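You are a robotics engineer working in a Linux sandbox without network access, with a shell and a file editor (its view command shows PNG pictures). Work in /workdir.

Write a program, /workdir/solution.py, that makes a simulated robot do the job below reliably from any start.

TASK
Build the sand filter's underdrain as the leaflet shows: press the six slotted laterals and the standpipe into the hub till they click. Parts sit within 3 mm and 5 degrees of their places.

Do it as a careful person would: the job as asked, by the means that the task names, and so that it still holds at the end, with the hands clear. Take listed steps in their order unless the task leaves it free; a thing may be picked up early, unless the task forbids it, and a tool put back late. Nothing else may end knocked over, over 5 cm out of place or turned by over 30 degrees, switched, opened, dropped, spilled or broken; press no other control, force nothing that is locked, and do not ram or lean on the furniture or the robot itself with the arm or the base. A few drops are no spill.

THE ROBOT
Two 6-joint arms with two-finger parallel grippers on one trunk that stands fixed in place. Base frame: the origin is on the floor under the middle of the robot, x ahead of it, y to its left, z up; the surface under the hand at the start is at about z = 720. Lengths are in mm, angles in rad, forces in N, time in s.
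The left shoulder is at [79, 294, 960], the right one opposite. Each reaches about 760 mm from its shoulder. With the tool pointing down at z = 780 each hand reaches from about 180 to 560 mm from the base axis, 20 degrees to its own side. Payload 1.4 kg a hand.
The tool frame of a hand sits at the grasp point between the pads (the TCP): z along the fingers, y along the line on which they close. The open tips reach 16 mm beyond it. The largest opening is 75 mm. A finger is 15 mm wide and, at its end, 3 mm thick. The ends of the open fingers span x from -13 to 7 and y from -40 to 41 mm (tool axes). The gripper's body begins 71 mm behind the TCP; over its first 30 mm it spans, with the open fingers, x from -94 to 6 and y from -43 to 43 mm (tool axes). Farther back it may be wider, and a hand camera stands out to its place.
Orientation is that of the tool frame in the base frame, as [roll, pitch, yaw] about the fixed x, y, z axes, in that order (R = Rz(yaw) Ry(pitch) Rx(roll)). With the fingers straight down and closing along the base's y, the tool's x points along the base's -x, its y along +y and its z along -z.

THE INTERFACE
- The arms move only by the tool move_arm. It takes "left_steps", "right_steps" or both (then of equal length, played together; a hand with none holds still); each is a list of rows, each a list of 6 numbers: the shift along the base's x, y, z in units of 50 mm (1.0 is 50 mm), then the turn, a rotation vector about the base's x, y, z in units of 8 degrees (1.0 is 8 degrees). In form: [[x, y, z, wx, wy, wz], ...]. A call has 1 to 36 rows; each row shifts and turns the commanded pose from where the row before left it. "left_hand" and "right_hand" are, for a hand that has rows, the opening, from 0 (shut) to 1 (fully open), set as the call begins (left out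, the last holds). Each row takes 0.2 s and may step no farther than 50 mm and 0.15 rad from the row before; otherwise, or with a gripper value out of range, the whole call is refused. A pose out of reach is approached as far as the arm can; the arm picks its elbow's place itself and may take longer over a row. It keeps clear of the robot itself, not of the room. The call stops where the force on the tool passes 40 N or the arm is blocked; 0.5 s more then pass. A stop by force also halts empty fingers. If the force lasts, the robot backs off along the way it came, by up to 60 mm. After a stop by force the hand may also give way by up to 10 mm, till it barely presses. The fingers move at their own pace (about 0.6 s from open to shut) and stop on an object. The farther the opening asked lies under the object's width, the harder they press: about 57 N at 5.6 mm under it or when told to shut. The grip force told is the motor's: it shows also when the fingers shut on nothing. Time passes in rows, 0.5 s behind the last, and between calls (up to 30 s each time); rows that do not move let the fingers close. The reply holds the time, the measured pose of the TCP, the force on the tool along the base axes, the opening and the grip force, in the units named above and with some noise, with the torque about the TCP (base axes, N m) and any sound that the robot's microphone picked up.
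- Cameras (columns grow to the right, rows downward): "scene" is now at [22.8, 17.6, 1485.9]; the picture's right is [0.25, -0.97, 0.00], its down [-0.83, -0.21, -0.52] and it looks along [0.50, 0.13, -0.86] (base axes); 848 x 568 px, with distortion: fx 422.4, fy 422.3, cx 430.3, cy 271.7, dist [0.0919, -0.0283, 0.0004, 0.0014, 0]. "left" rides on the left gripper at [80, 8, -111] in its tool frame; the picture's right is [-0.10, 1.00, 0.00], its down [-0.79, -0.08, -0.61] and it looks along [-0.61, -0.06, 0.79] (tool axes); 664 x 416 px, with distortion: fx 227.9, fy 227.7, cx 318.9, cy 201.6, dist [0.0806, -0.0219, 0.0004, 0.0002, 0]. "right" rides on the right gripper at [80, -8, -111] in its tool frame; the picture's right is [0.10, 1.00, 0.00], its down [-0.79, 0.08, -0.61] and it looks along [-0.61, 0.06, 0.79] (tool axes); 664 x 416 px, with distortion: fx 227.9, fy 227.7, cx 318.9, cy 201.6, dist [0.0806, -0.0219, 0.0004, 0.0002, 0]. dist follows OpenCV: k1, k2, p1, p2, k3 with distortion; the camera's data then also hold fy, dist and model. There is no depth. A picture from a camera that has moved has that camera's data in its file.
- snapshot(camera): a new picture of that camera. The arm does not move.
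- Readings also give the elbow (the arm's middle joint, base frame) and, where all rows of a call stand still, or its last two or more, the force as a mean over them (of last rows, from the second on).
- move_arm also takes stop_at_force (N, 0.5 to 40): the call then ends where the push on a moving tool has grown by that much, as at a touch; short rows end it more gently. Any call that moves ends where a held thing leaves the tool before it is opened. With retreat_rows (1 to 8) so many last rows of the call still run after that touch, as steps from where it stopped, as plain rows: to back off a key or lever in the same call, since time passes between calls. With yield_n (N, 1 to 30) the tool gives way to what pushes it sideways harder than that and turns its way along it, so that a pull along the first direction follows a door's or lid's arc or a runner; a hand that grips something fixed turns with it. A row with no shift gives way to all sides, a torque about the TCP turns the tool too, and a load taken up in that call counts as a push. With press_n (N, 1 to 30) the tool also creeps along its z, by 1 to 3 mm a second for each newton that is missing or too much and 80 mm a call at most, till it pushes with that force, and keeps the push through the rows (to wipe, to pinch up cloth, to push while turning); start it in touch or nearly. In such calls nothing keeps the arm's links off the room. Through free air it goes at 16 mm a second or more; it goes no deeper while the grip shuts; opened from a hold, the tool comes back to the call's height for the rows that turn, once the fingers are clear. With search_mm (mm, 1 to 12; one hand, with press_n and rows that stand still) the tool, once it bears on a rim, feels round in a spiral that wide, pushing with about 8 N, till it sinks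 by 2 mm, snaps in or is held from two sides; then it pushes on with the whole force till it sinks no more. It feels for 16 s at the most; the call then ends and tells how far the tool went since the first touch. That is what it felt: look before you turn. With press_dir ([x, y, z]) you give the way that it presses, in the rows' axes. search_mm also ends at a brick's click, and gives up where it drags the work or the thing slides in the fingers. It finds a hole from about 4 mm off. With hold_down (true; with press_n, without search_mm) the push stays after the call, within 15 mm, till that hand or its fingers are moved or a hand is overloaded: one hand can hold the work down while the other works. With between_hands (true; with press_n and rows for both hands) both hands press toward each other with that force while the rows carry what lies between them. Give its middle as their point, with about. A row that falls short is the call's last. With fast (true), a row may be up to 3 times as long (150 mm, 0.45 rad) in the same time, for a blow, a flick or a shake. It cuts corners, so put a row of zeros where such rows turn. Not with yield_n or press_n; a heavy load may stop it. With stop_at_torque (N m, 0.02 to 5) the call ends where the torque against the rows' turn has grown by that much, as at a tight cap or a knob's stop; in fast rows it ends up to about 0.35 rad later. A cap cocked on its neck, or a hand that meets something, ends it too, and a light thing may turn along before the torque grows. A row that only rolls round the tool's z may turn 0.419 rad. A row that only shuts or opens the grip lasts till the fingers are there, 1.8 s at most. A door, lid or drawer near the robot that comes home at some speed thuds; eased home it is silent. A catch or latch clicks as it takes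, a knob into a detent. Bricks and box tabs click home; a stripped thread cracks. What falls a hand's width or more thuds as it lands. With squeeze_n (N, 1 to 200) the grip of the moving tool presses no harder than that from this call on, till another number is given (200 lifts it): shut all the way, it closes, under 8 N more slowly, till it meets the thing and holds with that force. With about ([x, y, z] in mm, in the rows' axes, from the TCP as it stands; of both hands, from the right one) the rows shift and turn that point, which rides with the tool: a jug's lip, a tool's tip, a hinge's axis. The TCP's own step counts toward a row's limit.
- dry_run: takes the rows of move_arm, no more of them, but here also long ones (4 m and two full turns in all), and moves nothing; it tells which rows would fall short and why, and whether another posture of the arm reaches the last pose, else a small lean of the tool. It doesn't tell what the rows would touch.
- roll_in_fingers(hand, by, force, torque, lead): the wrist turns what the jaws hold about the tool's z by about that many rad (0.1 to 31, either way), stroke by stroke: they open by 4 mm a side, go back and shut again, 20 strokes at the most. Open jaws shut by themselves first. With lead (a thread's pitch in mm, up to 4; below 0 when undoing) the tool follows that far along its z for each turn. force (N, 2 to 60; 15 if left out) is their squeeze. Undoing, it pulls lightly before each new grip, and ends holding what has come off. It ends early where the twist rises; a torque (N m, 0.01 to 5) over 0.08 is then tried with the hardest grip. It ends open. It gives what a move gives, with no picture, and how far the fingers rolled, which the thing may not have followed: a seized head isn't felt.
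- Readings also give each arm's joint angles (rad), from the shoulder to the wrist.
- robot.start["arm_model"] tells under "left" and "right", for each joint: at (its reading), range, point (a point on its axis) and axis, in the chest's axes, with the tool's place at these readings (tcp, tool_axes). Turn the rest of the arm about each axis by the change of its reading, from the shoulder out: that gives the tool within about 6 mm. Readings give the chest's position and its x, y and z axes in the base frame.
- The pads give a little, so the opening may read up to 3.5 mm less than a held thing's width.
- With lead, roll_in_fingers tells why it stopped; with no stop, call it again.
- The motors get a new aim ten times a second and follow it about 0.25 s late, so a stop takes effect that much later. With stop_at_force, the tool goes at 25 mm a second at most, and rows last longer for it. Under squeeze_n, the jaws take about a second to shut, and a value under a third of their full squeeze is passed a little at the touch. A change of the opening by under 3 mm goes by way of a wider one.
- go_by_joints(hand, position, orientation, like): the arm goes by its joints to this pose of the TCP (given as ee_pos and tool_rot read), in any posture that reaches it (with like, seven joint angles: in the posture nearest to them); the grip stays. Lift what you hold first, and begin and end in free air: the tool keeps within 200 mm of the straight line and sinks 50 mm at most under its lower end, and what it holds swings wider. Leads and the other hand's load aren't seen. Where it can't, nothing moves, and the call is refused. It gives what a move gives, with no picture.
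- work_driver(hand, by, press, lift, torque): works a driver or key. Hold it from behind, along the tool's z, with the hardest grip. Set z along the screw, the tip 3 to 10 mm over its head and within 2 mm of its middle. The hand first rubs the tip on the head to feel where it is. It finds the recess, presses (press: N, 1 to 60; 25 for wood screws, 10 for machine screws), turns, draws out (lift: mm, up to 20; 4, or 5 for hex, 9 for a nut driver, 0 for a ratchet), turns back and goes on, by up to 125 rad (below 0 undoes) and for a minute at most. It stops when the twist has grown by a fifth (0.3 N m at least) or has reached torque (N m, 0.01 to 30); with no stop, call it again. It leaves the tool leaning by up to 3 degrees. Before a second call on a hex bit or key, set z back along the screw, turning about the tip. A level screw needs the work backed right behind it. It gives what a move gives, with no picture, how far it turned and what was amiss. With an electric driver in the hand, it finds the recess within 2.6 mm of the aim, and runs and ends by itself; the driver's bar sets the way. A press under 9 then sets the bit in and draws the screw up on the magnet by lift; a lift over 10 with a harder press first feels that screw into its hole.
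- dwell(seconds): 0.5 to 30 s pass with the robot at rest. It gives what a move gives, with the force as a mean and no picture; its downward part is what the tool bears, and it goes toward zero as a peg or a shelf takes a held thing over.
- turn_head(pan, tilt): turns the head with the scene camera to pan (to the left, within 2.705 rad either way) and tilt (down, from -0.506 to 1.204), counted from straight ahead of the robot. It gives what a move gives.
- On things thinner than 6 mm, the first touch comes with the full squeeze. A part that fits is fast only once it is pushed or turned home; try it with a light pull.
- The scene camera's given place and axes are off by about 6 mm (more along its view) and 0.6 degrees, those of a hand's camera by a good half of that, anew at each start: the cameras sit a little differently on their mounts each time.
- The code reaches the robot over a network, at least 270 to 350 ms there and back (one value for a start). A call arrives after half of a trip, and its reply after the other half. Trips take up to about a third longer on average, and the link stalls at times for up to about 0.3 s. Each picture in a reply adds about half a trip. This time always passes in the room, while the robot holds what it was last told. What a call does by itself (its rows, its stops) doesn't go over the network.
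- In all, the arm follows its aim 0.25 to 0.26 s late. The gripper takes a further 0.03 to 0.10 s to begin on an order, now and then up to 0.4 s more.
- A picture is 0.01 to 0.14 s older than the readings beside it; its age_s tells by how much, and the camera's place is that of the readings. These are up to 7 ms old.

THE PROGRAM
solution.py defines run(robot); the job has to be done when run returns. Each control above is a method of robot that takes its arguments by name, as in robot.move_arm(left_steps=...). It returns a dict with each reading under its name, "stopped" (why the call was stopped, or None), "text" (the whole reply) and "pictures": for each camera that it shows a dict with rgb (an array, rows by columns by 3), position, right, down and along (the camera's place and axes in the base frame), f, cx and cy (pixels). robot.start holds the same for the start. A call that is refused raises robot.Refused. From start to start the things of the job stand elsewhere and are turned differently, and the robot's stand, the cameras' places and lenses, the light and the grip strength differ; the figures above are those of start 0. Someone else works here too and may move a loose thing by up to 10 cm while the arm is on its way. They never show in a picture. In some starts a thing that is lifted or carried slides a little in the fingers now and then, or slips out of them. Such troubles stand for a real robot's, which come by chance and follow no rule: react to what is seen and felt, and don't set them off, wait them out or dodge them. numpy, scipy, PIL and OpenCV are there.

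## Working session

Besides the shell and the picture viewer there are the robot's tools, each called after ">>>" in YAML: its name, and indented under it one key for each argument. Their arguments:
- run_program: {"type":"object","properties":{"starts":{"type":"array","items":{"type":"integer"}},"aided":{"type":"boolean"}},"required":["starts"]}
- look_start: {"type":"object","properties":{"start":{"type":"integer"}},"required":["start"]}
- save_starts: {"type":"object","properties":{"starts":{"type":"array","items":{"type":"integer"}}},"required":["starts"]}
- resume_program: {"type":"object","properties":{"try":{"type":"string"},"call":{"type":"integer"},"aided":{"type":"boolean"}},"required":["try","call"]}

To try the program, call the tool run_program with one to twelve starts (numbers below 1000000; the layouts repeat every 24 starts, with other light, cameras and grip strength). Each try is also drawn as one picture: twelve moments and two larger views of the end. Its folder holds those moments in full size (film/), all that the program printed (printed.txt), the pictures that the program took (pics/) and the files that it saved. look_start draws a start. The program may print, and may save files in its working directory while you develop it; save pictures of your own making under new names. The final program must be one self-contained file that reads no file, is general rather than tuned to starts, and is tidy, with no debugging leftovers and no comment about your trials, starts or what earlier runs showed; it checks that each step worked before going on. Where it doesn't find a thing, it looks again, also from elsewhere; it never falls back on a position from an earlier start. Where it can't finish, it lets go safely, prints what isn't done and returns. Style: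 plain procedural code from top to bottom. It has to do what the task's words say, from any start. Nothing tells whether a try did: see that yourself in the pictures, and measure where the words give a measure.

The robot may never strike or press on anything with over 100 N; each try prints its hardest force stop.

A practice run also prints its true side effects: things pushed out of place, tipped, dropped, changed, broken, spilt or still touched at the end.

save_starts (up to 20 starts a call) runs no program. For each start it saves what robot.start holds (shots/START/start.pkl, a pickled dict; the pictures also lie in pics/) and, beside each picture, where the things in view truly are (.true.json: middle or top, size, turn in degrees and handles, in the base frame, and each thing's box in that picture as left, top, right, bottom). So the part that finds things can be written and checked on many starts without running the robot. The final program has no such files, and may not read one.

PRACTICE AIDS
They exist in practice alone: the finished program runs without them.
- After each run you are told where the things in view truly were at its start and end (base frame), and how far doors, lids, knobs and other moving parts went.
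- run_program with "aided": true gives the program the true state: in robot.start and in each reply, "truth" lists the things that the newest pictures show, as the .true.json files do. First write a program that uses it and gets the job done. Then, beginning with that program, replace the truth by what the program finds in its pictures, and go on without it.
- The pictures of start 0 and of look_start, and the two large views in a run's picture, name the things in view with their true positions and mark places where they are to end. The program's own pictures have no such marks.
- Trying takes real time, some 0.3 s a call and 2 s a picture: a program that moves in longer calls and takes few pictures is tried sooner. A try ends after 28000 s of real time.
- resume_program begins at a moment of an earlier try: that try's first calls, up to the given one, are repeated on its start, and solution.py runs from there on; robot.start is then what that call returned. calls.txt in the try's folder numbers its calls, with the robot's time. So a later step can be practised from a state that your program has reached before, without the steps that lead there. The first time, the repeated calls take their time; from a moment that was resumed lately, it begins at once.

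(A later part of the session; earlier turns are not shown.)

View /tmp/a.png

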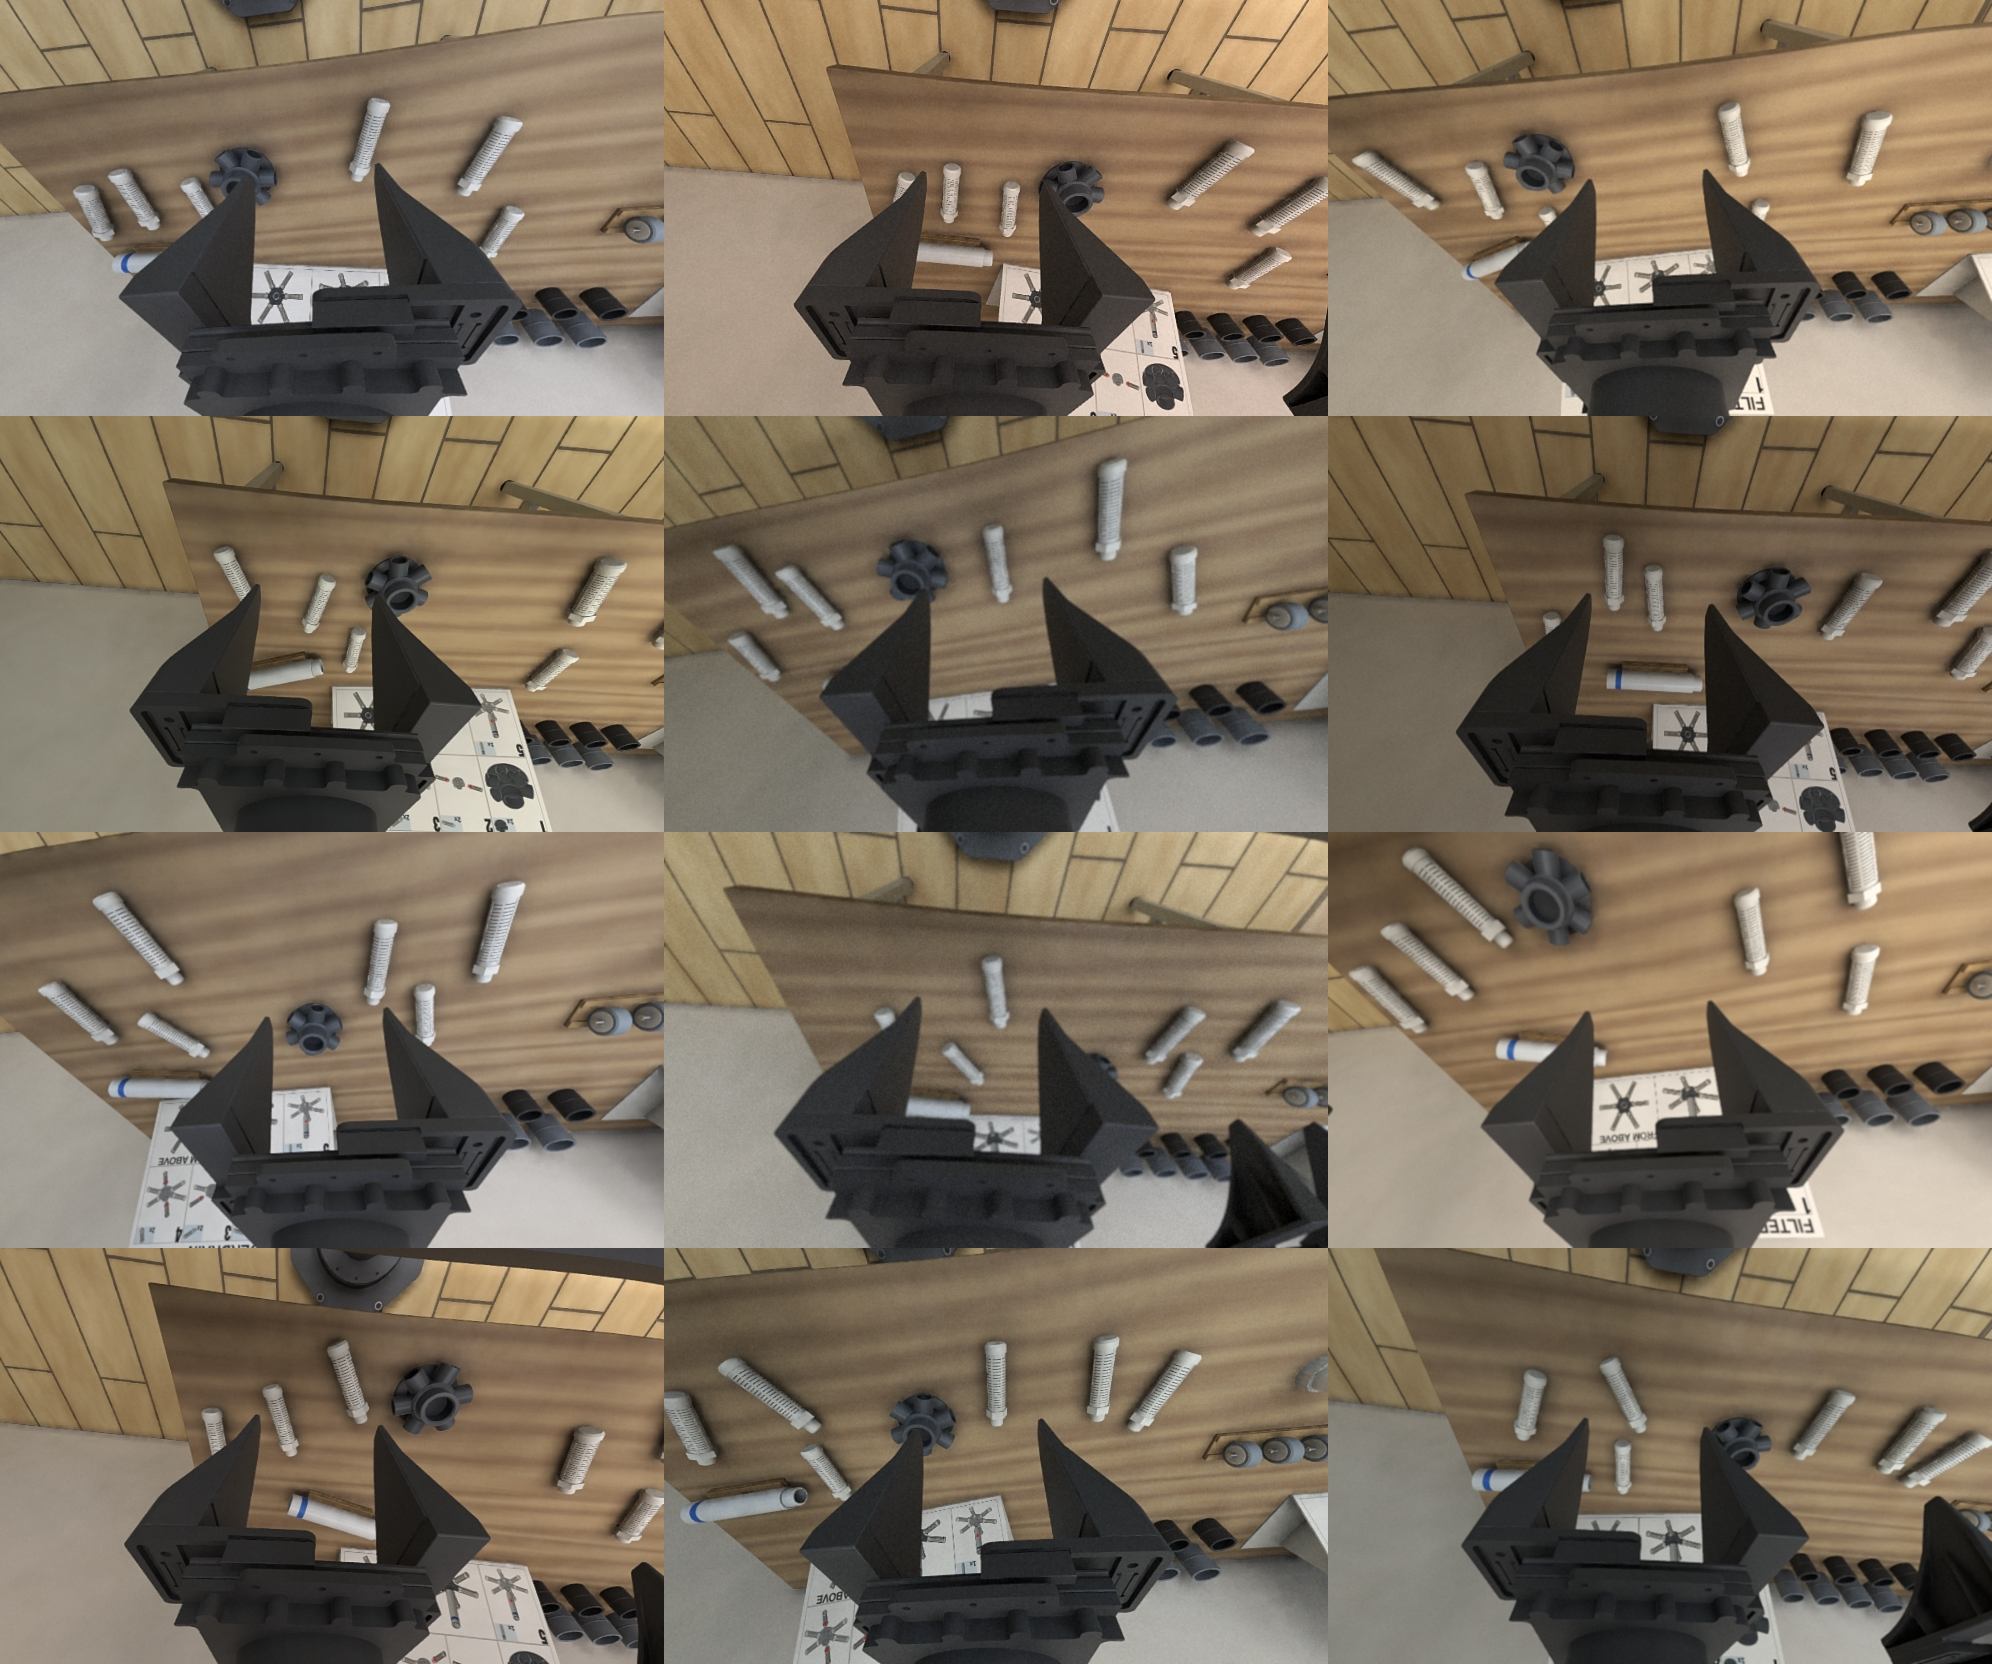

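```bash
mkdir -p /workdir/dev && cd /workdir && cat > dev/kin0.py <<'EOF'
import pickle, numpy as np
from scipy.spatial.transform import Rotation as Ro
np.set_printoptions(precision=2,suppress=True,linewidth=200)
def fk(m,q):
    R=np.eye(3);t=np.zeros(3);pts=[]
    for a,p,q0,qq in zip(m['axis'],m['point'],m['at'],q):
        a=np.array(a,float);p=np.array(p,float)
        pts.append((R@p+t,R@a))
        if np.linalg.norm(a)<.5: continue
        Rj=Ro.from_rotvec(a/np.linalg.norm(a)*(qq-q0)).as_matrix()
        t=R@(p-Rj@p)+t;R=R@Rj
    return R@np.array(m['tcp'])+t,R@np.array(m['tool_axes']).T,pts
S=[pickle.load(open(f'shots/{i}/start.pkl','rb')) for i in range(24)]
for h in('left','right'):
    for i in (0,1,6):
        m=S[i]['arm_model'][h]
        p,R,pts=fk(m,[0,0,0,0,0,np.pi/2,0])
        print(h,i,'tcp',p,'R',R.round(3).tolist())
        for a in pts: print('   ',a[0],a[1].round(3))
    m=S[0]['arm_model'][h]
    for s in S[:8]:
        p,R,_=fk(m,s[h+'_joint angles'])
        Rr=Ro.from_euler('xyz',s[h+'_tool_rot']).as_matrix()
        c=s['pictures'][h]
        Rc=np.array([c['right'],c['down'],c['along']]).T
        print(p+[0,0,960]-s[h+'_ee_pos'],np.degrees(Ro.from_matrix(R@Rr.T).as_rotvec()),'cam',Rr.T@(c['position']-s[h+'_ee_pos']),(Rr.T@Rc).T.round(3).tolist(),c['cx'],c['cy'],c['dist'][:2])
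for s in S:
    o=[]
    for h in('left','right'):
        Rr=Ro.from_euler('xyz',s[h+'_tool_rot']).as_matrix();c=s['pictures'][h]
        o+= [Rr.T@(c['position']-s[h+'_ee_pos']),Rr.T@c['along']]
    print(*o)
EOF
python3 dev/kin0.py
```

```text
left 0 tcp [ 64.02 300.01 749.43] R [[1.0, 0.0, -0.0], [-0.0, 1.0, -0.0], [0.0, -0.0, 1.0]]
    [ 60.  300.  -40.9] [ 0.  0. -1.]
    [ 79.99 299.96   0.  ] [-0.  1.  0.]
    [ 79.99 299.96   0.  ] [0. 0. 0.]
    [ 80.04 299.97 264.06] [-0.  1.  0.]
    [ 20.04 299.95 509.06] [-0.  1.  0.]
    [-19.39 300.   583.11] [-1. -0. -0.]
    [ 20.09 300.01 618.36] [ 0.  0. -1.]
left 1 tcp [ 64.03 299.98 749.31] R [[1.0, -0.0, 0.0], [-0.0, 1.0, -0.0], [-0.0, 0.0, 1.0]]
    [ 60.  300.  -40.9] [ 0.  0. -1.]
    [ 80.03 299.97   0.  ] [-0.  1.  0.]
    [ 80.03 299.97   0.  ] [0. 0. 0.]
    [ 80.   299.97 263.98] [-0.  1.  0.]
    [ 20.02 299.93 509.01] [-0.  1. -0.]
    [-19.44 300.02 582.99] [-1. -0.  0.]
    [ 20.06 299.98 618.32] [-0.  0. -1.]
left 6 tcp [ 64.02 299.94 749.25] R [[1.0, 0.0, -0.0], [-0.0, 1.0, -0.0], [-0.0, 0.0, 1.0]]
    [ 60.  300.  -40.9] [ 0.  0. -1.]
    [ 80.01 299.99   0.  ] [0. 1. 0.]
    [ 80.01 299.99   0.  ] [0. 0. 0.]
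    [ 79.99 299.98 263.97] [ 0.  1. -0.]
    [ 20.01 299.96 509.  ] [0. 1. 0.]
    [-19.46 300.06 583.01] [-1.  0. -0.]
    [ 20.05 299.97 618.3 ] [ 0.  0. -1.]
[ 0.4  -0.14 -0.09] [-0.03 -0.05  0.04] cam [  80.33    7.93 -110.38] [[-0.097, 0.995, -0.0], [-0.786, -0.077, -0.613], [-0.61, -0.059, 0.79]] 318.9 201.6 [ 0.08 -0.02]
[ 0.53  0.19 -0.14] [ 0.08 -0.04 -0.01] cam [  80.      7.83 -110.46] [[-0.098, 0.995, -0.0], [-0.787, -0.077, -0.612], [-0.609, -0.06, 0.791]] 318.9 201.6 [ 0.08 -0.02]
[ 0.02 -0.07 -0.04] [0.01 0.02 0.04] cam [  80.33    8.27 -110.05] [[-0.097, 0.995, 0.001], [-0.788, -0.076, -0.611], [-0.608, -0.06, 0.792]] 318.9 201.6 [ 0.08 -0.02]
[ 0.04 -0.01 -0.21] [-0.05  0.09  0.03] cam [  80.02    7.98 -110.62] [[-0.096, 0.995, 0.001], [-0.788, -0.075, -0.611], [-0.608, -0.06, 0.791]] 318.9 201.6 [ 0.08 -0.02]
[ 0.1  -0.17  0.1 ] [-0.01 -0.01 -0.02] cam [  80.17    7.93 -110.36] [[-0.098, 0.995, 0.001], [-0.788, -0.077, -0.611], [-0.608, -0.061, 0.791]] 318.9 201.6 [ 0.08 -0.02]
[-0.25 -0.22  0.24] [-0.06  0.05 -0.02] cam [  80.46    7.71 -110.54] [[-0.098, 0.995, -0.0], [-0.787, -0.078, -0.612], [-0.609, -0.06, 0.791]] 318.9 201.6 [ 0.08 -0.02]
[-0.04  0.36 -0.3 ] [-0.06  0.07  0.03] cam [  80.58    8.14 -110.84] [[-0.097, 0.995, 0.0], [-0.788, -0.076, -0.611], [-0.608, -0.059, 0.792]] 318.9 201.6 [ 0.08 -0.02]
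[ 0.06 -0.35  0.21] [-0.04 -0.06 -0.02] cam [  80.98    7.78 -110.05] [[-0.096, 0.995, 0.001], [-0.786, -0.075, -0.614], [-0.611, -0.059, 0.789]] 318.9 201.6 [ 0.08 -0.02]
right 0 tcp [  64.01 -299.99  749.39] R [[1.0, 0.0, -0.0], [-0.0, 1.0, -0.0], [0.0, 0.0, 1.0]]
    [  60.  -300.   -40.9] [0. 0. 1.]
    [  79.97 -299.98    0.  ] [0. 1. 0.]
    [  79.97 -299.98    0.  ] [0. 0. 0.]
    [  80.03 -300.    264.05] [0. 1. 0.]
    [  20.04 -299.99  509.01] [0. 1. 0.]
    [ -19.45 -299.98  583.09] [ 1. -0.  0.]
    [  20.   -299.99  618.32] [-0. -0.  1.]
right 1 tcp [  64.14 -299.95  749.28] R [[1.0, 0.0, 0.0], [-0.0, 1.0, -0.0], [-0.0, -0.0, 1.0]]
    [  60.  -300.   -40.9] [0. 0. 1.]
    [  80.01 -300.02    0.  ] [0. 1. 0.]
    [  80.01 -300.02    0.  ] [0. 0. 0.]
    [  80.03 -299.92  263.98] [ 0.  1. -0.]
    [  20.03 -299.98  509.01] [0. 1. 0.]
    [ -19.43 -300.02  583.04] [ 1. -0. -0.]
    [  20.1  -299.96  618.32] [ 0. -0.  1.]
right 6 tcp [  63.91 -300.06  749.25] R [[1.0, 0.0, 0.0], [-0.0, 1.0, 0.0], [0.0, 0.0, 1.0]]
    [  60.  -300.   -40.9] [0. 0. 1.]
    [  80.01 -300.01    0.  ] [0. 1. 0.]
    [  80.01 -300.01    0.  ] [0. 0. 0.]
    [  80.01 -299.96  263.97] [0. 1. 0.]
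    [  19.92 -299.99  508.9 ] [ 0.  1. -0.]
    [ -19.63 -300.    582.95] [ 1. -0.  0.]
    [  19.94 -299.99  618.21] [0. 0. 1.]
[0.19 0.04 0.05] [ 0.04 -0.06  0.08] cam [  80.37   -8.04 -110.27] [[0.098, 0.995, -0.001], [-0.786, 0.077, -0.613], [-0.61, 0.061, 0.79]] 318.9 201.6 [ 0.08 -0.02]
[ 0.04 -0.24 -0.17] [-0.01 -0.02 -0.08] cam [  80.13   -7.73 -110.35] [[0.097, 0.995, 0.001], [-0.787, 0.077, -0.612], [-0.609, 0.059, 0.791]] 318.9 201.6 [ 0.08 -0.02]
[-0.03  0.22  0.03] [0.1  0.02 0.03] cam [  80.45   -7.64 -110.21] [[0.097, 0.995, -0.001], [-0.788, 0.076, -0.611], [-0.608, 0.06, 0.792]] 318.9 201.6 [ 0.08 -0.02]
[0.46 0.17 0.12] [ 0.02 -0.06  0.14] cam [  79.9    -7.96 -110.2 ] [[0.098, 0.995, 0.0], [-0.788, 0.078, -0.611], [-0.608, 0.06, 0.792]] 318.9 201.6 [ 0.08 -0.02]
[ 0.03  0.21 -0.45] [ 0.07  0.   -0.02] cam [  79.26   -7.74 -108.34] [[0.098, 0.995, 0.0], [-0.787, 0.077, -0.613], [-0.61, 0.059, 0.79]] 318.9 201.6 [ 0.08 -0.02]
[-0.13 -0.11  0.21] [-0.02  0.02  0.03] cam [  80.54   -8.07 -110.4 ] [[0.097, 0.995, -0.001], [-0.788, 0.077, -0.611], [-0.608, 0.06, 0.791]] 318.9 201.6 [ 0.08 -0.02]
[ 0.3  -0.02  0.32] [-0.01 -0.1  -0.08] cam [  80.43   -8.13 -110.31] [[0.097, 0.995, -0.001], [-0.788, 0.076, -0.611], [-0.608, 0.061, 0.791]] 318.9 201.6 [ 0.08 -0.02]
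[-0.16  0.45 -0.31] [-0.07 -0.    0.03] cam [  80.57   -7.73 -110.08] [[0.1, 0.995, 0.002], [-0.785, 0.08, -0.614], [-0.611, 0.06, 0.789]] 318.9 201.6 [ 0.08 -0.02]
[  80.33    7.93 -110.38] [-0.61 -0.06  0.79] [  80.37   -8.04 -110.27] [-0.61  0.06  0.79]
[  80.      7.83 -110.46] [-0.61 -0.06  0.79] [  80.13   -7.73 -110.35] [-0.61  0.06  0.79]
[  80.33    8.27 -110.05] [-0.61 -0.06  0.79] [  80.45   -7.64 -110.21] [-0.61  0.06  0.79]
[  80.02    7.98 -110.62] [-0.61 -0.06  0.79] [  79.9    -7.96 -110.2 ] [-0.61  0.06  0.79]
[  80.17    7.93 -110.36] [-0.61 -0.06  0.79] [  79.26   -7.74 -108.34] [-0.61  0.06  0.79]
[  80.46    7.71 -110.54] [-0.61 -0.06  0.79] [  80.54   -8.07 -110.4 ] [-0.61  0.06  0.79]
[  80.58    8.14 -110.84] [-0.61 -0.06  0.79] [  80.43   -8.13 -110.31] [-0.61  0.06  0.79]
[  80.98    7.78 -110.05] [-0.61 -0.06  0.79] [  80.57   -7.73 -110.08] [-0.61  0.06  0.79]
[  80.16    7.88 -110.68] [-0.61 -0.06  0.79] [  80.13   -7.7  -110.32] [-0.61  0.06  0.79]
[  80.      8.01 -110.49] [-0.61 -0.06  0.79] [  80.25   -7.85 -110.43] [-0.61  0.06  0.79]
[  80.68    7.8  -110.47] [-0.61 -0.06  0.79] [  80.52   -8.1  -110.11] [-0.61  0.06  0.79]
[  80.43    8.03 -110.28] [-0.61 -0.06  0.79] [  80.27   -7.82 -110.5 ] [-0.61  0.06  0.79]
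[  80.24    7.88 -110.55] [-0.61 -0.06  0.79] [  80.2    -8.18 -110.4 ] [-0.61  0.06  0.79]
[  80.11    7.58 -110.79] [-0.61 -0.06  0.79] [  80.1    -7.48 -110.21] [-0.61  0.06  0.79]
[  80.26    7.86 -110.44] [-0.61 -0.06  0.79] [  80.52   -7.74 -110.32] [-0.61  0.06  0.79]
[  80.32    7.57 -110.59] [-0.61 -0.06  0.79] [  80.34   -8.32 -110.44] [-0.61  0.06  0.79]
[  80.37    7.61 -110.52] [-0.61 -0.06  0.79] [  80.51   -8.29 -110.3 ] [-0.61  0.06  0.79]
[  80.33    7.9  -110.42] [-0.61 -0.06  0.79] [  80.59   -7.68 -110.46] [-0.61  0.06  0.79]
[  80.55    7.56 -110.3 ] [-0.61 -0.06  0.79] [  80.67   -7.61 -110.19] [-0.61  0.06  0.79]
[  80.65    7.74 -110.73] [-0.61 -0.06  0.79] [  80.83   -8.07 -110.42] [-0.61  0.06  0.79]
[  80.29    8.07 -110.49] [-0.61 -0.06  0.79] [  80.3    -7.79 -110.06] [-0.61  0.06  0.79]
[  80.47    8.09 -110.3 ] [-0.61 -0.06  0.79] [  80.32   -7.65 -110.12] [-0.61  0.06  0.79]
[  80.12    8.01 -110.5 ] [-0.61 -0.06  0.79] [  80.54   -7.86 -110.  ] [-0.61  0.06  0.79]
[  80.65    7.59 -110.6 ] [-0.61 -0.06  0.79] [  80.25   -7.73 -110.24] [-0.61  0.06  0.79]
```

```bash
cd /workdir && cat > dev/base0.py <<'EOF'
import pickle, time
import numpy as np
import cv2
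from scipy.spatial.transform import Rotation as Ro
np.set_printoptions(precision=2, suppress=True, linewidth=200)
LOG = []
G = {}
def rv(v): return Ro.from_rotvec(v).as_matrix()
def Rz(d): return rv([0, 0, np.radians(d)])
def Ry(d): return rv([0, np.radians(d), 0])
def Rx(d): return rv([np.radians(d), 0, 0])
DOWN = np.diag([-1.0, 1.0, -1.0])
def tool(heading, pitch=0, roll=0): return Rz(heading) @ Rx(roll) @ Ry(-pitch) @ DOWN
def pose(h, r=None):
    r = r or G['r']
    return np.array(r[h + '_ee_pos']), Ro.from_euler('xyz', r[h + '_tool_rot']).as_matrix()
def call(name, tag='', **kw):
    r = getattr(G['robot'], name)(**kw)
    G['r'] = r if 'left_ee_pos' in r else G['r']
    LOG.append((name, tag, kw, {k: r[k] for k in r if k != 'pictures'}, {h: (G['cmd'][h][0].copy(), G['cmd'][h][1].copy()) for h in G['cmd']}))
    return r
def begin(robot):
    G['robot'] = robot; G['r'] = robot.start
    G['cmd'] = {h: pose(h) for h in ('left', 'right')}
def finish():
    pickle.dump(LOG, open('log.pkl', 'wb'))
def rows_to(h, p, R, n=None, step=40, ang=0.12):
    p0, R0 = G['cmd'][h]
    d = np.array(p, float) - p0; w = Ro.from_matrix(R @ R0.T).as_rotvec()
    n = n or int(max(1, np.ceil(np.linalg.norm(d) / step), np.ceil(np.linalg.norm(w) / ang)))
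    return [list(d / n / 50) + list(np.degrees(w) / n / 8)] * n
def go(h, p, R, grip=None, n=None, step=40, still=0, quiet=False, **kw):
    rows = rows_to(h, p, R, n, step) + [[0.0] * 6] * still
    kw[h + '_steps'] = [[float(x) for x in r] for r in rows]
    if grip is not None: kw[h + '_hand'] = grip
    G['cmd'][h] = (np.array(p, float), R)
    r = call('move_arm', **kw)
    pm, Rm = pose(h)
    if not quiet:
        print(h, 'cmd', np.array(p, float), 'err', pm - p, 'rot', np.degrees(Ro.from_matrix(Rm @ R.T).as_rotvec()), 'F', r[h + '_wrist_force'], 'open', r[h + '_opening'], r['stopped'], 't', r['t'])
    return r
def snap(cam, tag=''):
    r = call('snapshot', tag=tag, camera=cam)
    pic = r['pictures'][cam]
    G.setdefault('pics', []).append((cam, tag, dict(pic), {k: r[k] for k in r if k != 'pictures'}))
    return pic
def finish():
    pickle.dump(LOG, open('log.pkl', 'wb'))
    pickle.dump(G.get('pics', []), open('pics.pkl', 'wb'))
def truth(name, r=None):
    return [t for t in (r or G['robot'].start)['truth'] if t['name'] == name]
EOF
cat > dev/e1.py <<'EOF'
def run(robot):
    begin(robot)
    print(robot.start['truth'][:3])
    hub = np.array(truth('filter hub')[0]['centre'])
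    h = 'right'
    t0 = time.time()
    r = go(h, [300, -100, 950], tool(20, 0))
    print(r.keys(), list(r['pictures']), time.time() - t0)
    print(r['text'])
    r = go(h, [300, -100, 950], tool(20, 0), n=1)
    r = go(h, [300, -100, 950], tool(20, 0), n=1)
    r = snap('scene')
    print(G['r']['text'])
    for head, pitch, off, z in [(40, 0, 75, 830), (40, 0, 75, 802), (40, 0, 45, 802), (40, 20, 45, 802), (40, 40, 35, 805), (40, 55, 30, 815), (55, 55, 30, 815), (70, 55, 30, 815), (70, 30, 40, 805), (70, 0, 45, 802), (70, -20, 10, 802)]:
        d = Rz(head) @ [1, 0, 0]
        go(h, [hub[0] + off * d[0], hub[1] + off * d[1], z + 10], tool(head, pitch), still=1)
        snap(h)
    go(h, [350, -100, 900], tool(20, 0))
    lat = min(truth('slotted lateral'), key=lambda t: abs(t['centre'][1] + 248))
    c = np.array(lat['centre']); ly = lat['yaw'] + 90
    for head, pitch, off, z in [(ly, 0, 50, 780), (ly, 0, 0, 780), (ly + 90, 0, 50, 780), (ly + 90, 30, 50, 790), (ly + 45, 30, 50, 790)]:
        d = Rz(head) @ [1, 0, 0]
        go(h, [c[0] + off * d[0], c[1] + off * d[1], z + 10], tool(head, pitch), still=1)
        snap(h)
    go(h, [400, -250, 900], tool(0, 0))
    c = np.array(truth('standpipe')[0]['centre'])
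    for head, pitch, off, z in [(0, 35, 0, 830), (0, 50, 20, 820), (0, 50, -40, 800)]:
        d = Rz(head) @ [1, 0, 0]
        go(h, [c[0] + off * d[0], c[1] + off * d[1], z + 10], tool(head, pitch), still=1)
        snap(h)
    go(h, [400, -250, 900], tool(0, 0))
    print(time.time() - t0)
    finish()
EOF
cat dev/base0.py dev/e1.py > solution.py
```

```text
(no output)
```

>>> run_program:
  starts: [22]
  aided: true

```text
start 22: the program ran to its end; ended at 57 s after 45 calls; force stops 0; side effects: none; picture: runs/004_start22/film.png
truly, at the start (base frame, mm): filter hub middle [393.0, 14.0, 749.0], turned 38.0 degrees; slotted lateral middle [492.0, 326.0, 734.0], turned -119.0 degrees; slotted lateral middle [470.0, 239.0, 734.0], turned -96.0 degrees; slotted lateral middle [583.0, 110.0, 734.0], turned -119.0 degrees; slotted lateral middle [372.0, -248.0, 734.0], turned -113.0 degrees; slotted lateral middle [447.0, -341.0, 734.0], turned -101.0 degrees; slotted lateral middle [478.0, -445.0, 734.0], turned -91.0 degrees; standpipe middle [592.0, -306.0, 748.0], turned 16.0 degrees; hose cuff middle [435.0, 560.0, 748.0], turned -90.0 degrees; hinge pin middle [333.0, 576.0, 730.0], turned -90.0 degrees; vacuum head wheel middle [556.0, 500.0, 748.0], turned -90.0 degrees; vacuum head wheel middle [554.0, 560.0, 748.0], turned -90.0 degrees; vacuum head wheel middle [556.0, 620.0, 748.0], turned -90.0 degrees; wheel rest middle [555.0, 590.0, 725.0], turned -90.0 degrees; vacuum head wheel middle [556.0, 680.0, 748.0], turned -90.0 degrees; pipe rest middle [594.0, -306.0, 727.0], turned -74.0 degrees
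truly, at the end (base frame, mm): filter hub middle [393.0, 14.0, 749.0], turned 38.0 degrees; slotted lateral middle [492.0, 326.0, 734.0], turned -119.0 degrees; slotted lateral middle [470.0, 239.0, 734.0], turned -96.0 degrees; slotted lateral middle [583.0, 110.0, 734.0], turned -119.0 degrees; slotted lateral middle [372.0, -248.0, 734.0], turned -113.0 degrees; slotted lateral middle [447.0, -341.0, 734.0], turned -101.0 degrees; slotted lateral middle [478.0, -445.0, 734.0], turned -91.0 degrees; standpipe middle [592.0, -306.0, 748.0], turned 16.0 degrees; hose cuff middle [435.0, 560.0, 748.0], turned -90.0 degrees; hinge pin middle [333.0, 576.0, 730.0], turned -90.0 degrees; vacuum head wheel middle [556.0, 500.0, 748.0], turned -90.0 degrees; vacuum head wheel middle [554.0, 560.0, 748.0], turned -90.0 degrees; pipe rest middle [594.0, -306.0, 727.0], turned -74.0 degrees; vacuum head wheel middle [556.0, 620.0, 748.0], turned -90.0 degrees; wheel rest middle [555.0, 590.0, 725.0], turned -90.0 degrees; vacuum head wheel middle [556.0, 680.0, 748.0], turned -90.0 degrees
ight cmd [427.47  42.93 812.  ] err [-43.47 -49.03  28.  ] rot [-0.21  1.2  -6.51] F [7.8, 4.5, 0.2] open 75.0 None t 9.5
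right cmd [427.47  42.93 812.  ] err [-46.17 -50.93  22.  ] rot [ 0.74  3.34 -6.02] F [5.4, 3.9, -1.2] open 75.0 None t 11.7
right cmd [419.81  36.5  815.  ] err [-46.21 -50.2   20.6 ] rot [ 2.02  4.58 -4.93] F [5.0, 3.1, -0.3] open 75.0 None t 13.8
right cmd [415.98  33.28 825.  ] err [-45.38 -49.18  20.6 ] rot [ 2.82  5.08 -3.47] F [4.7, 2.2, -1.8] open 75.0 None t 15.9
right cmd [410.21  38.57 825.  ] err [-45.41 -47.27  24.7 ] rot [ 2.76  4.25 -4.33] F [-0.1, 1.0, -2.6] open 75.0 None t 18.1
right cmd [403.26  42.19 825.  ] err [-45.16 -47.29  31.7 ] rot [ 2.05  4.17 -4.24] F [-4.7, -1.5, -0.7] open 75.0 None t 20.2
right cmd [406.68  51.59 815.  ] err [-42.98 -46.19  35.7 ] rot [ 2.86  2.32 -5.44] F [-4.6, -3.7, -0.4] open 75.0 None t 22.6
right cmd [408.39  56.29 812.  ] err [-41.19 -45.69  35.  ] rot [ 1.93 -0.28 -5.39] F [-5.7, -6.8, -1.1] open 75.0 None t 25.1
right cmd [396.42  23.4  812.  ] err [-34.22 -34.2   28.3 ] rot [ 6.43 -4.38 -5.57] F [-7.3, -9.0, -1.7] open 75.0 None t 27.0
right cmd [ 350. -100.  900.] err [-42.2 -43.2  28.9] rot [ 0.32 -2.97 -4.28] F [3.7, 3.0, 1.6] open 75.0 None t 30.1
right cmd [ 418.03 -267.54  790.  ] err [-45.83 -43.46  34.7 ] rot [-1.52 -3.4  -4.82] F [-2.4, 0.3, 1.1] open 75.0 None t 32.5
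right cmd [ 372. -248.  790.] err [-42.9 -45.5  28.2] rot [-1.35 -2.34 -5.23] F [3.8, -1.1, -1.3] open 75.0 None t 34.5
right cmd [ 391.54 -201.97  790.  ] err [-43.54 -44.23  31.2 ] rot [ 3.12 -2.23 -6.82] F [-3.9, -1.7, -0.6] open 75.0 None t 38.8
right cmd [ 391.54 -201.97  800.  ] err [-44.04 -42.63  27.4 ] rot [ 3.39  2.72 -5.29] F [4.4, 0.5, -1.1] open 75.0 None t 41.4
right cmd [ 418.36 -229.27  800.  ] err [-43.56 -41.03  27.1 ] rot [ 4.34 -1.26 -3.96] F [3.5, -0.3, -2.0] open 75.0 None t 44.6
right cmd [ 400. -250.  900.] err [-35.3 -39.5  30.1] rot [ 1.15 -6.92 -4.13] F [-4.0, 0.1, -0.6] open 75.0 None t 47.1
right cmd [ 592. -306.  840.] err [-50.9 -39.4  29.2] rot [ 3.33 -2.12 -5.08] F [-5.6, 1.1, -0.5] open 75.0 None t 49.4
right cmd [ 612. -306.  830.] err [-41.7 -40.7  32.3] rot [ 3.71 -3.05 -3.49] F [3.3, 0.0, 1.1] open 75.0 None t 51.6
right cmd [ 552. -306.  810.] err [-44.7 -40.2  19.3] rot [ 4.31 -1.52 -3.93] F [5.8, 0.2, -2.8] open 75.0 None t 53.5
right cmd [ 400. -250.  900.] err [-43.5 -42.2  29.5] rot [ 1.03 -4.52 -5.25] F [-6.1, -0.7, -2.6] open 75.0 None t 56.6
77.12473034858704
```

```bash
cd /workdir && ls runs/004_start22 runs/004_start22/pics | head -80; head -c 4500 runs/004_start22/printed.txt; head -12 runs/004_start22/calls.txt
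```

```text
runs/004_start22:
calls.txt
film
film.png
log.pkl
pics
pics.pkl
printed.txt
solution.py

runs/004_start22/pics:
000_left.json
000_left.png
000_right.json
000_right.png
000_scene.json
000_scene.png
004_scene.json
004_scene.png
006_right.json
006_right.png
008_right.json
008_right.png
011_right.json
011_right.png
013_right.json
013_right.png
015_right.json
015_right.png
018_right.json
018_right.png
020_right.json
020_right.png
022_right.json
022_right.png
025_right.json
025_right.png
027_right.json
027_right.png
029_right.json
029_right.png
033_right.json
033_right.png
035_right.json
035_right.png
038_right.json
038_right.png
040_right.json
040_right.png
043_right.json
043_right.png
046_right.json
046_right.png
049_right.json
049_right.png
051_right.json
051_right.png
[{'name': 'filter hub', 'centre': [393.0, 14.0, 749.0], 'size': [90.0, 89.0, 58.0], 'yaw': 38.0, 'tilt': 0, 'foot_top_z': [720.0, 778.0]}, {'name': 'slotted lateral', 'centre': [492.0, 326.0, 734.0], 'size': [32.0, 28.0, 120.0], 'yaw': -119.0, 'tilt': 90, 'foot_top_z': [720.0, 748.0]}, {'name': 'slotted lateral', 'centre': [470.0, 239.0, 734.0], 'size': [32.0, 28.0, 120.0], 'yaw': -96.0, 'tilt': 90, 'foot_top_z': [720.0, 748.0]}]
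right cmd [ 300. -100.  950.] err [-8.1 -4.2  0.4] rot [0.19 1.23 0.71] F [-4.2, -2.5, -1.7] open 75.0 None t 1.5
dict_keys(['stopped', 'text', 't', 'left_ee_pos', 'left_tool_rot', 'left_wrist_force', 'left_wrist_torque', 'left_opening', 'left_gripper_force', 'left_joint angles', 'left_elbow', 'right_ee_pos', 'right_tool_rot', 'right_wrist_force', 'right_wrist_torque', 'right_opening', 'right_gripper_force', 'right_joint angles', 'right_elbow', "right joints allow a turn about the tool's z of", 'chest position', 'chest axes', 'head pan, tilt', 'truth', 'pictures']) [] 1.4083762168884277
t: 1.5
left_ee_pos: [363.1, 465.9, 951.4]
left_tool_rot: [3.124, 0.009, -3.124]
left_wrist_force: [0.1, -0.7, -0.5]
left_wrist_torque: [0.0, 0.0, 0.02]
left_opening: 75.0
left_gripper_force: 0.1
left_joint angles: [-0.443, 0.426, 0.0, 1.417, 1.281, 1.583, -0.426]
left_elbow: [176.9, 355.1, 1200.1]
right_ee_pos: [291.9, -104.2, 950.4]
right_tool_rot: [3.131, -0.019, -2.78]
right_wrist_force: [-4.2, -2.5, -1.7]
right_wrist_torque: [-0.08, 0.05, 0.1]
right_opening: 75.0
right_gripper_force: 0.0
right_joint angles: [0.651, 0.298, 0.0, 1.602, 1.257, 1.555, 0.291]
right_elbow: [137.9, -240.8, 1211.9]
right joints allow a turn about the tool's z of: [1.745, -2.443]
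chest position: [-0.1, 0.1, 960.0]
chest axes: [[1.0, 0.0, 0.0], [0.0, 1.0, 0.0], [0.0, 0.0, 1.0]]
head pan, tilt: [-0.094, 1.03]
right cmd [ 300. -100.  950.] err [-7.2 -3.   0.6] rot [0.18 0.92 0.71] F [-3.8, -4.0, -1.4] open 75.0 None t 2.5
right cmd [ 300. -100.  950.] err [-7.1 -2.9  0.6] rot [0.18 0.92 0.71] F [-2.9, -3.9, -1.9] open 75.0 None t 3.6
t: 3.6
left_ee_pos: [363.2, 465.9, 951.4]
left_tool_rot: [3.124, 0.009, -3.126]
left_wrist_force: [-0.2, -0.5, 0.9]
left_mean force: [-0.43, -0.07, 0.13]
left_wrist_torque: [0.01, -0.01, 0.01]
left_opening: 75.0
left_gripper_force: 0.0
left_joint angles: [-0.442, 0.426, 0.0, 1.417, 1.281, 1.583, -0.426]
left_elbow: [176.9, 355.1, 1200.1]
right_ee_pos: [292.9, -102.9, 950.6]
right_tool_rot: [3.133, -0.014, -2.78]
right_wrist_force: [-2.9, -3.9, -1.9]
right_mean force: [-3.85, -2.98, -1.44]
right_wrist_torque: [0.04, 0.06, 0.02]
right_opening: 75.0
right_gripper_force: 0.0
right_joint angles: [0.654, 0.3, 0.0, 1.597, 1.255, 1.559, 0.293]
right_elbow: [138.0, -240.0, 1212.0]
right joints allow a turn about the tool's z of: [1.745, -2.443]
chest position: [-0.1, 0.1, 960.0]
chest axes: [[1.0, 0.0, 0.0], [0.0, 1.0, 0.0], [0.0, 0.0, 1.0]]
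head pan, tilt: [-0.094, 1.03]
right cmd [450.45  62.21 840.  ] err [-22.85 -31.01  35.5 ] rot [ 5.37 -4.58 -6.69] F [-6.8, -6.6, -1.8] open 75.0 None t 6.1
right cmd [450.45  62.21 812.  ] err [-49.35 -53.71  13.  ] rot [-1.93  2.93 -6.57] F [9.7, 7.9, -1.1] open 75.0 None t 7.8
right cmd [427.47  42.93 812.  ] err [-43.47 -49.03  28.  ] rot [-0.21  1.2  -6.51] F [7.8, 4.5, 0.2] open 75.0 None t 9.5
right cmd [427.47  42.93 812.  ] err [-46.17 -50.93  22.  ] rot [ 0.74  3.34 -6.02] F [5.4, 3.9, -1.2] open 75.0 None t 11.7
right cmd [419.81  36.5  815.  ] err [-46.21 -50.2   20.6 ] rot [ 2.02  4.58 -4.93] F [5.0, 3.1, -0.3] open 75.0 None t 13.8
right cmd [415.98  33.28 825.  ] err [-45.38 -49.18  20.6 ] rot [ 2.82  5.08 -3.47] F [4.7, 2.2, -1.8] open 75.0 None t 15.9
right cmd [410.21  38.57 825.  ] err [-45.41 -47.27  24.7 ] rot [ 2.76  4.25 -4.33] F [-0.1, 1.0, -2.6] open 75.0 None t 18.1
right cmd [403.26  42.19 825.  ] err [-45.16 -47.29  31.7 ] rot [ 2.05  4.17 -4.24] F [-4.7, -1.5, -0.7] open 75.0 None t 20.2
right cmd [406.68  51.59 815.  ] err [-42.98 -46.19  35.7 ] rot [ 2.86  2.32 -5.44] F [-4.6, -3.7, -0.4] open 75.0 None t 22.6
right cmd [408.39  56.29 812.  ] err [-41.19 -45.69  35.  ] rot [ 1.93 -0.28 -5.39] F [-5.7, -6.8, -1.1] open 75.0 None t 25.1
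right cmd [396.42  23.4  812.  ] err [-34.22 -34.2   28.3 ] rot [ 6.43 -4.38 -5.57] F [-7.3, -9.0, -1.7] open 75.0 None t 27.0
right cmd [ 350. -100.  900.] err [-42.2 -43.2  28.9] rot [ 0.32 -2.97 -4.28] F [3.7, 3.0, 1.6] open 75.0 None t 30.1
right cmd [ 418.03 -267.54  790.  ] err [-45.83 -43.46  34.7 ] rot [-1.1 1.5 s move_arm
2 2.5 s move_arm
3 3.6 s move_arm
4 3.9 s snapshot
5 6.1 s move_arm
6 6.4 s snapshot
7 7.8 s move_arm
8 8.2 s snapshot
9 9.5 s move_arm
10 9.9 s snapshot
11 11.7 s move_arm
12 12.0 s snapshot
```

```bash
cd /workdir && python3 -c "
import pickle
L=pickle.load(open('runs/004_start22/log.pkl','rb'))
for i in (4,6,8):
    print(L[i][2]); print('\n'.join(l for l in L[i][3]['text'].split('\n') if not l.startswith(('left','chest','head'))));print(set(L[i][3])-set(L[0][3]))
"
python3 -c "
from PIL import Image
import glob
F=sorted(glob.glob('/workdir/runs/004_start22/pics/*right.png'))[1:]
W=Image.new('RGB',(4*498,5*312))
for n,f in enumerate(F):
    W.paste(Image.open(f).resize((498,312)),((n%4)*498,(n//4)*312))
W.save('/tmp/a.png')
"
```

```text
{'right_steps': [[0.42986666638263804, 0.46345448778997267, -0.3142857142857143, 0.0, 0.0, 0.35714285714285726], [0.42986666638263804, 0.46345448778997267, -0.3142857142857143, 0.0, 0.0, 0.35714285714285726], [0.42986666638263804, 0.46345448778997267, -0.3142857142857143, 0.0, 0.0, 0.35714285714285726], [0.42986666638263804, 0.46345448778997267, -0.3142857142857143, 0.0, 0.0, 0.35714285714285726], [0.42986666638263804, 0.46345448778997267, -0.3142857142857143, 0.0, 0.0, 0.35714285714285726], [0.42986666638263804, 0.46345448778997267, -0.3142857142857143, 0.0, 0.0, 0.35714285714285726], [0.42986666638263804, 0.46345448778997267, -0.3142857142857143, 0.0, 0.0, 0.35714285714285726], [0.0, 0.0, 0.0, 0.0, 0.0,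 0.0]]}
t: 6.1
right_ee_pos: [427.6, 31.2, 875.5]
right_tool_rot: [3.114, 0.12, -2.562]
right_wrist_force: [-6.8, -6.6, -1.8]
right_wrist_torque: [0.39, -0.35, -0.02]
right_opening: 75.0
right_gripper_force: 0.0
right_joint angles: [0.717, 1.159, 0.0, 0.438, 1.421, 1.56, 0.138]
right_elbow: [257.0, -128.2, 1066.0]
right hand out of reach, approached as far as the arm can: row 6 (row 6: joint 4 at its end (1 is at the shoulder); short by 35.0 mm and 0.052 rad)
right joints allow a turn about the tool's z of: [1.92, -2.269]
{'right hand out of reach, approached as far as the arm can'}
{'right_steps': [[0.0, 0.0, -0.56, 0.0, 0.0, 0.0], [0.0, 0.0, 0.0, 0.0, 0.0, 0.0]]}
t: 7.8
right_ee_pos: [401.1, 8.5, 825.0]
right_tool_rot: [3.138, -0.061, -2.558]
right_wrist_force: [9.7, 7.9, -1.1]
right_wrist_torque: [0.0, 0.05, -0.01]
right_opening: 75.0
right_gripper_force: 0.1
right_joint angles: [0.719, 1.194, 0.0, 0.599, 1.41, 1.56, 0.134]
right_elbow: [260.2, -125.1, 1057.0]
right joints allow a turn about the tool's z of: [1.92, -2.269]
set()
{'right_steps': [[-0.4596266658713864, -0.38567256581192366, 0.0, 0.0, 0.0, 0.0], [0.0, 0.0, 0.0, 0.0, 0.0, 0.0]]}
t: 9.5
right_ee_pos: [384.0, -6.1, 840.0]
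right_tool_rot: [3.132, -0.019, -2.557]
right_wrist_force: [7.8, 4.5, 0.2]
right_wrist_torque: [-0.02, 0.09, -0.04]
right_opening: 75.0
right_gripper_force: 0.0
right_joint angles: [0.719, 0.953, 0.0, 0.991, 1.215, 1.56, 0.136]
right_elbow: [237.0, -144.9, 1113.0]
right joints allow a turn about the tool's z of: [1.92, -2.269]
set()
```

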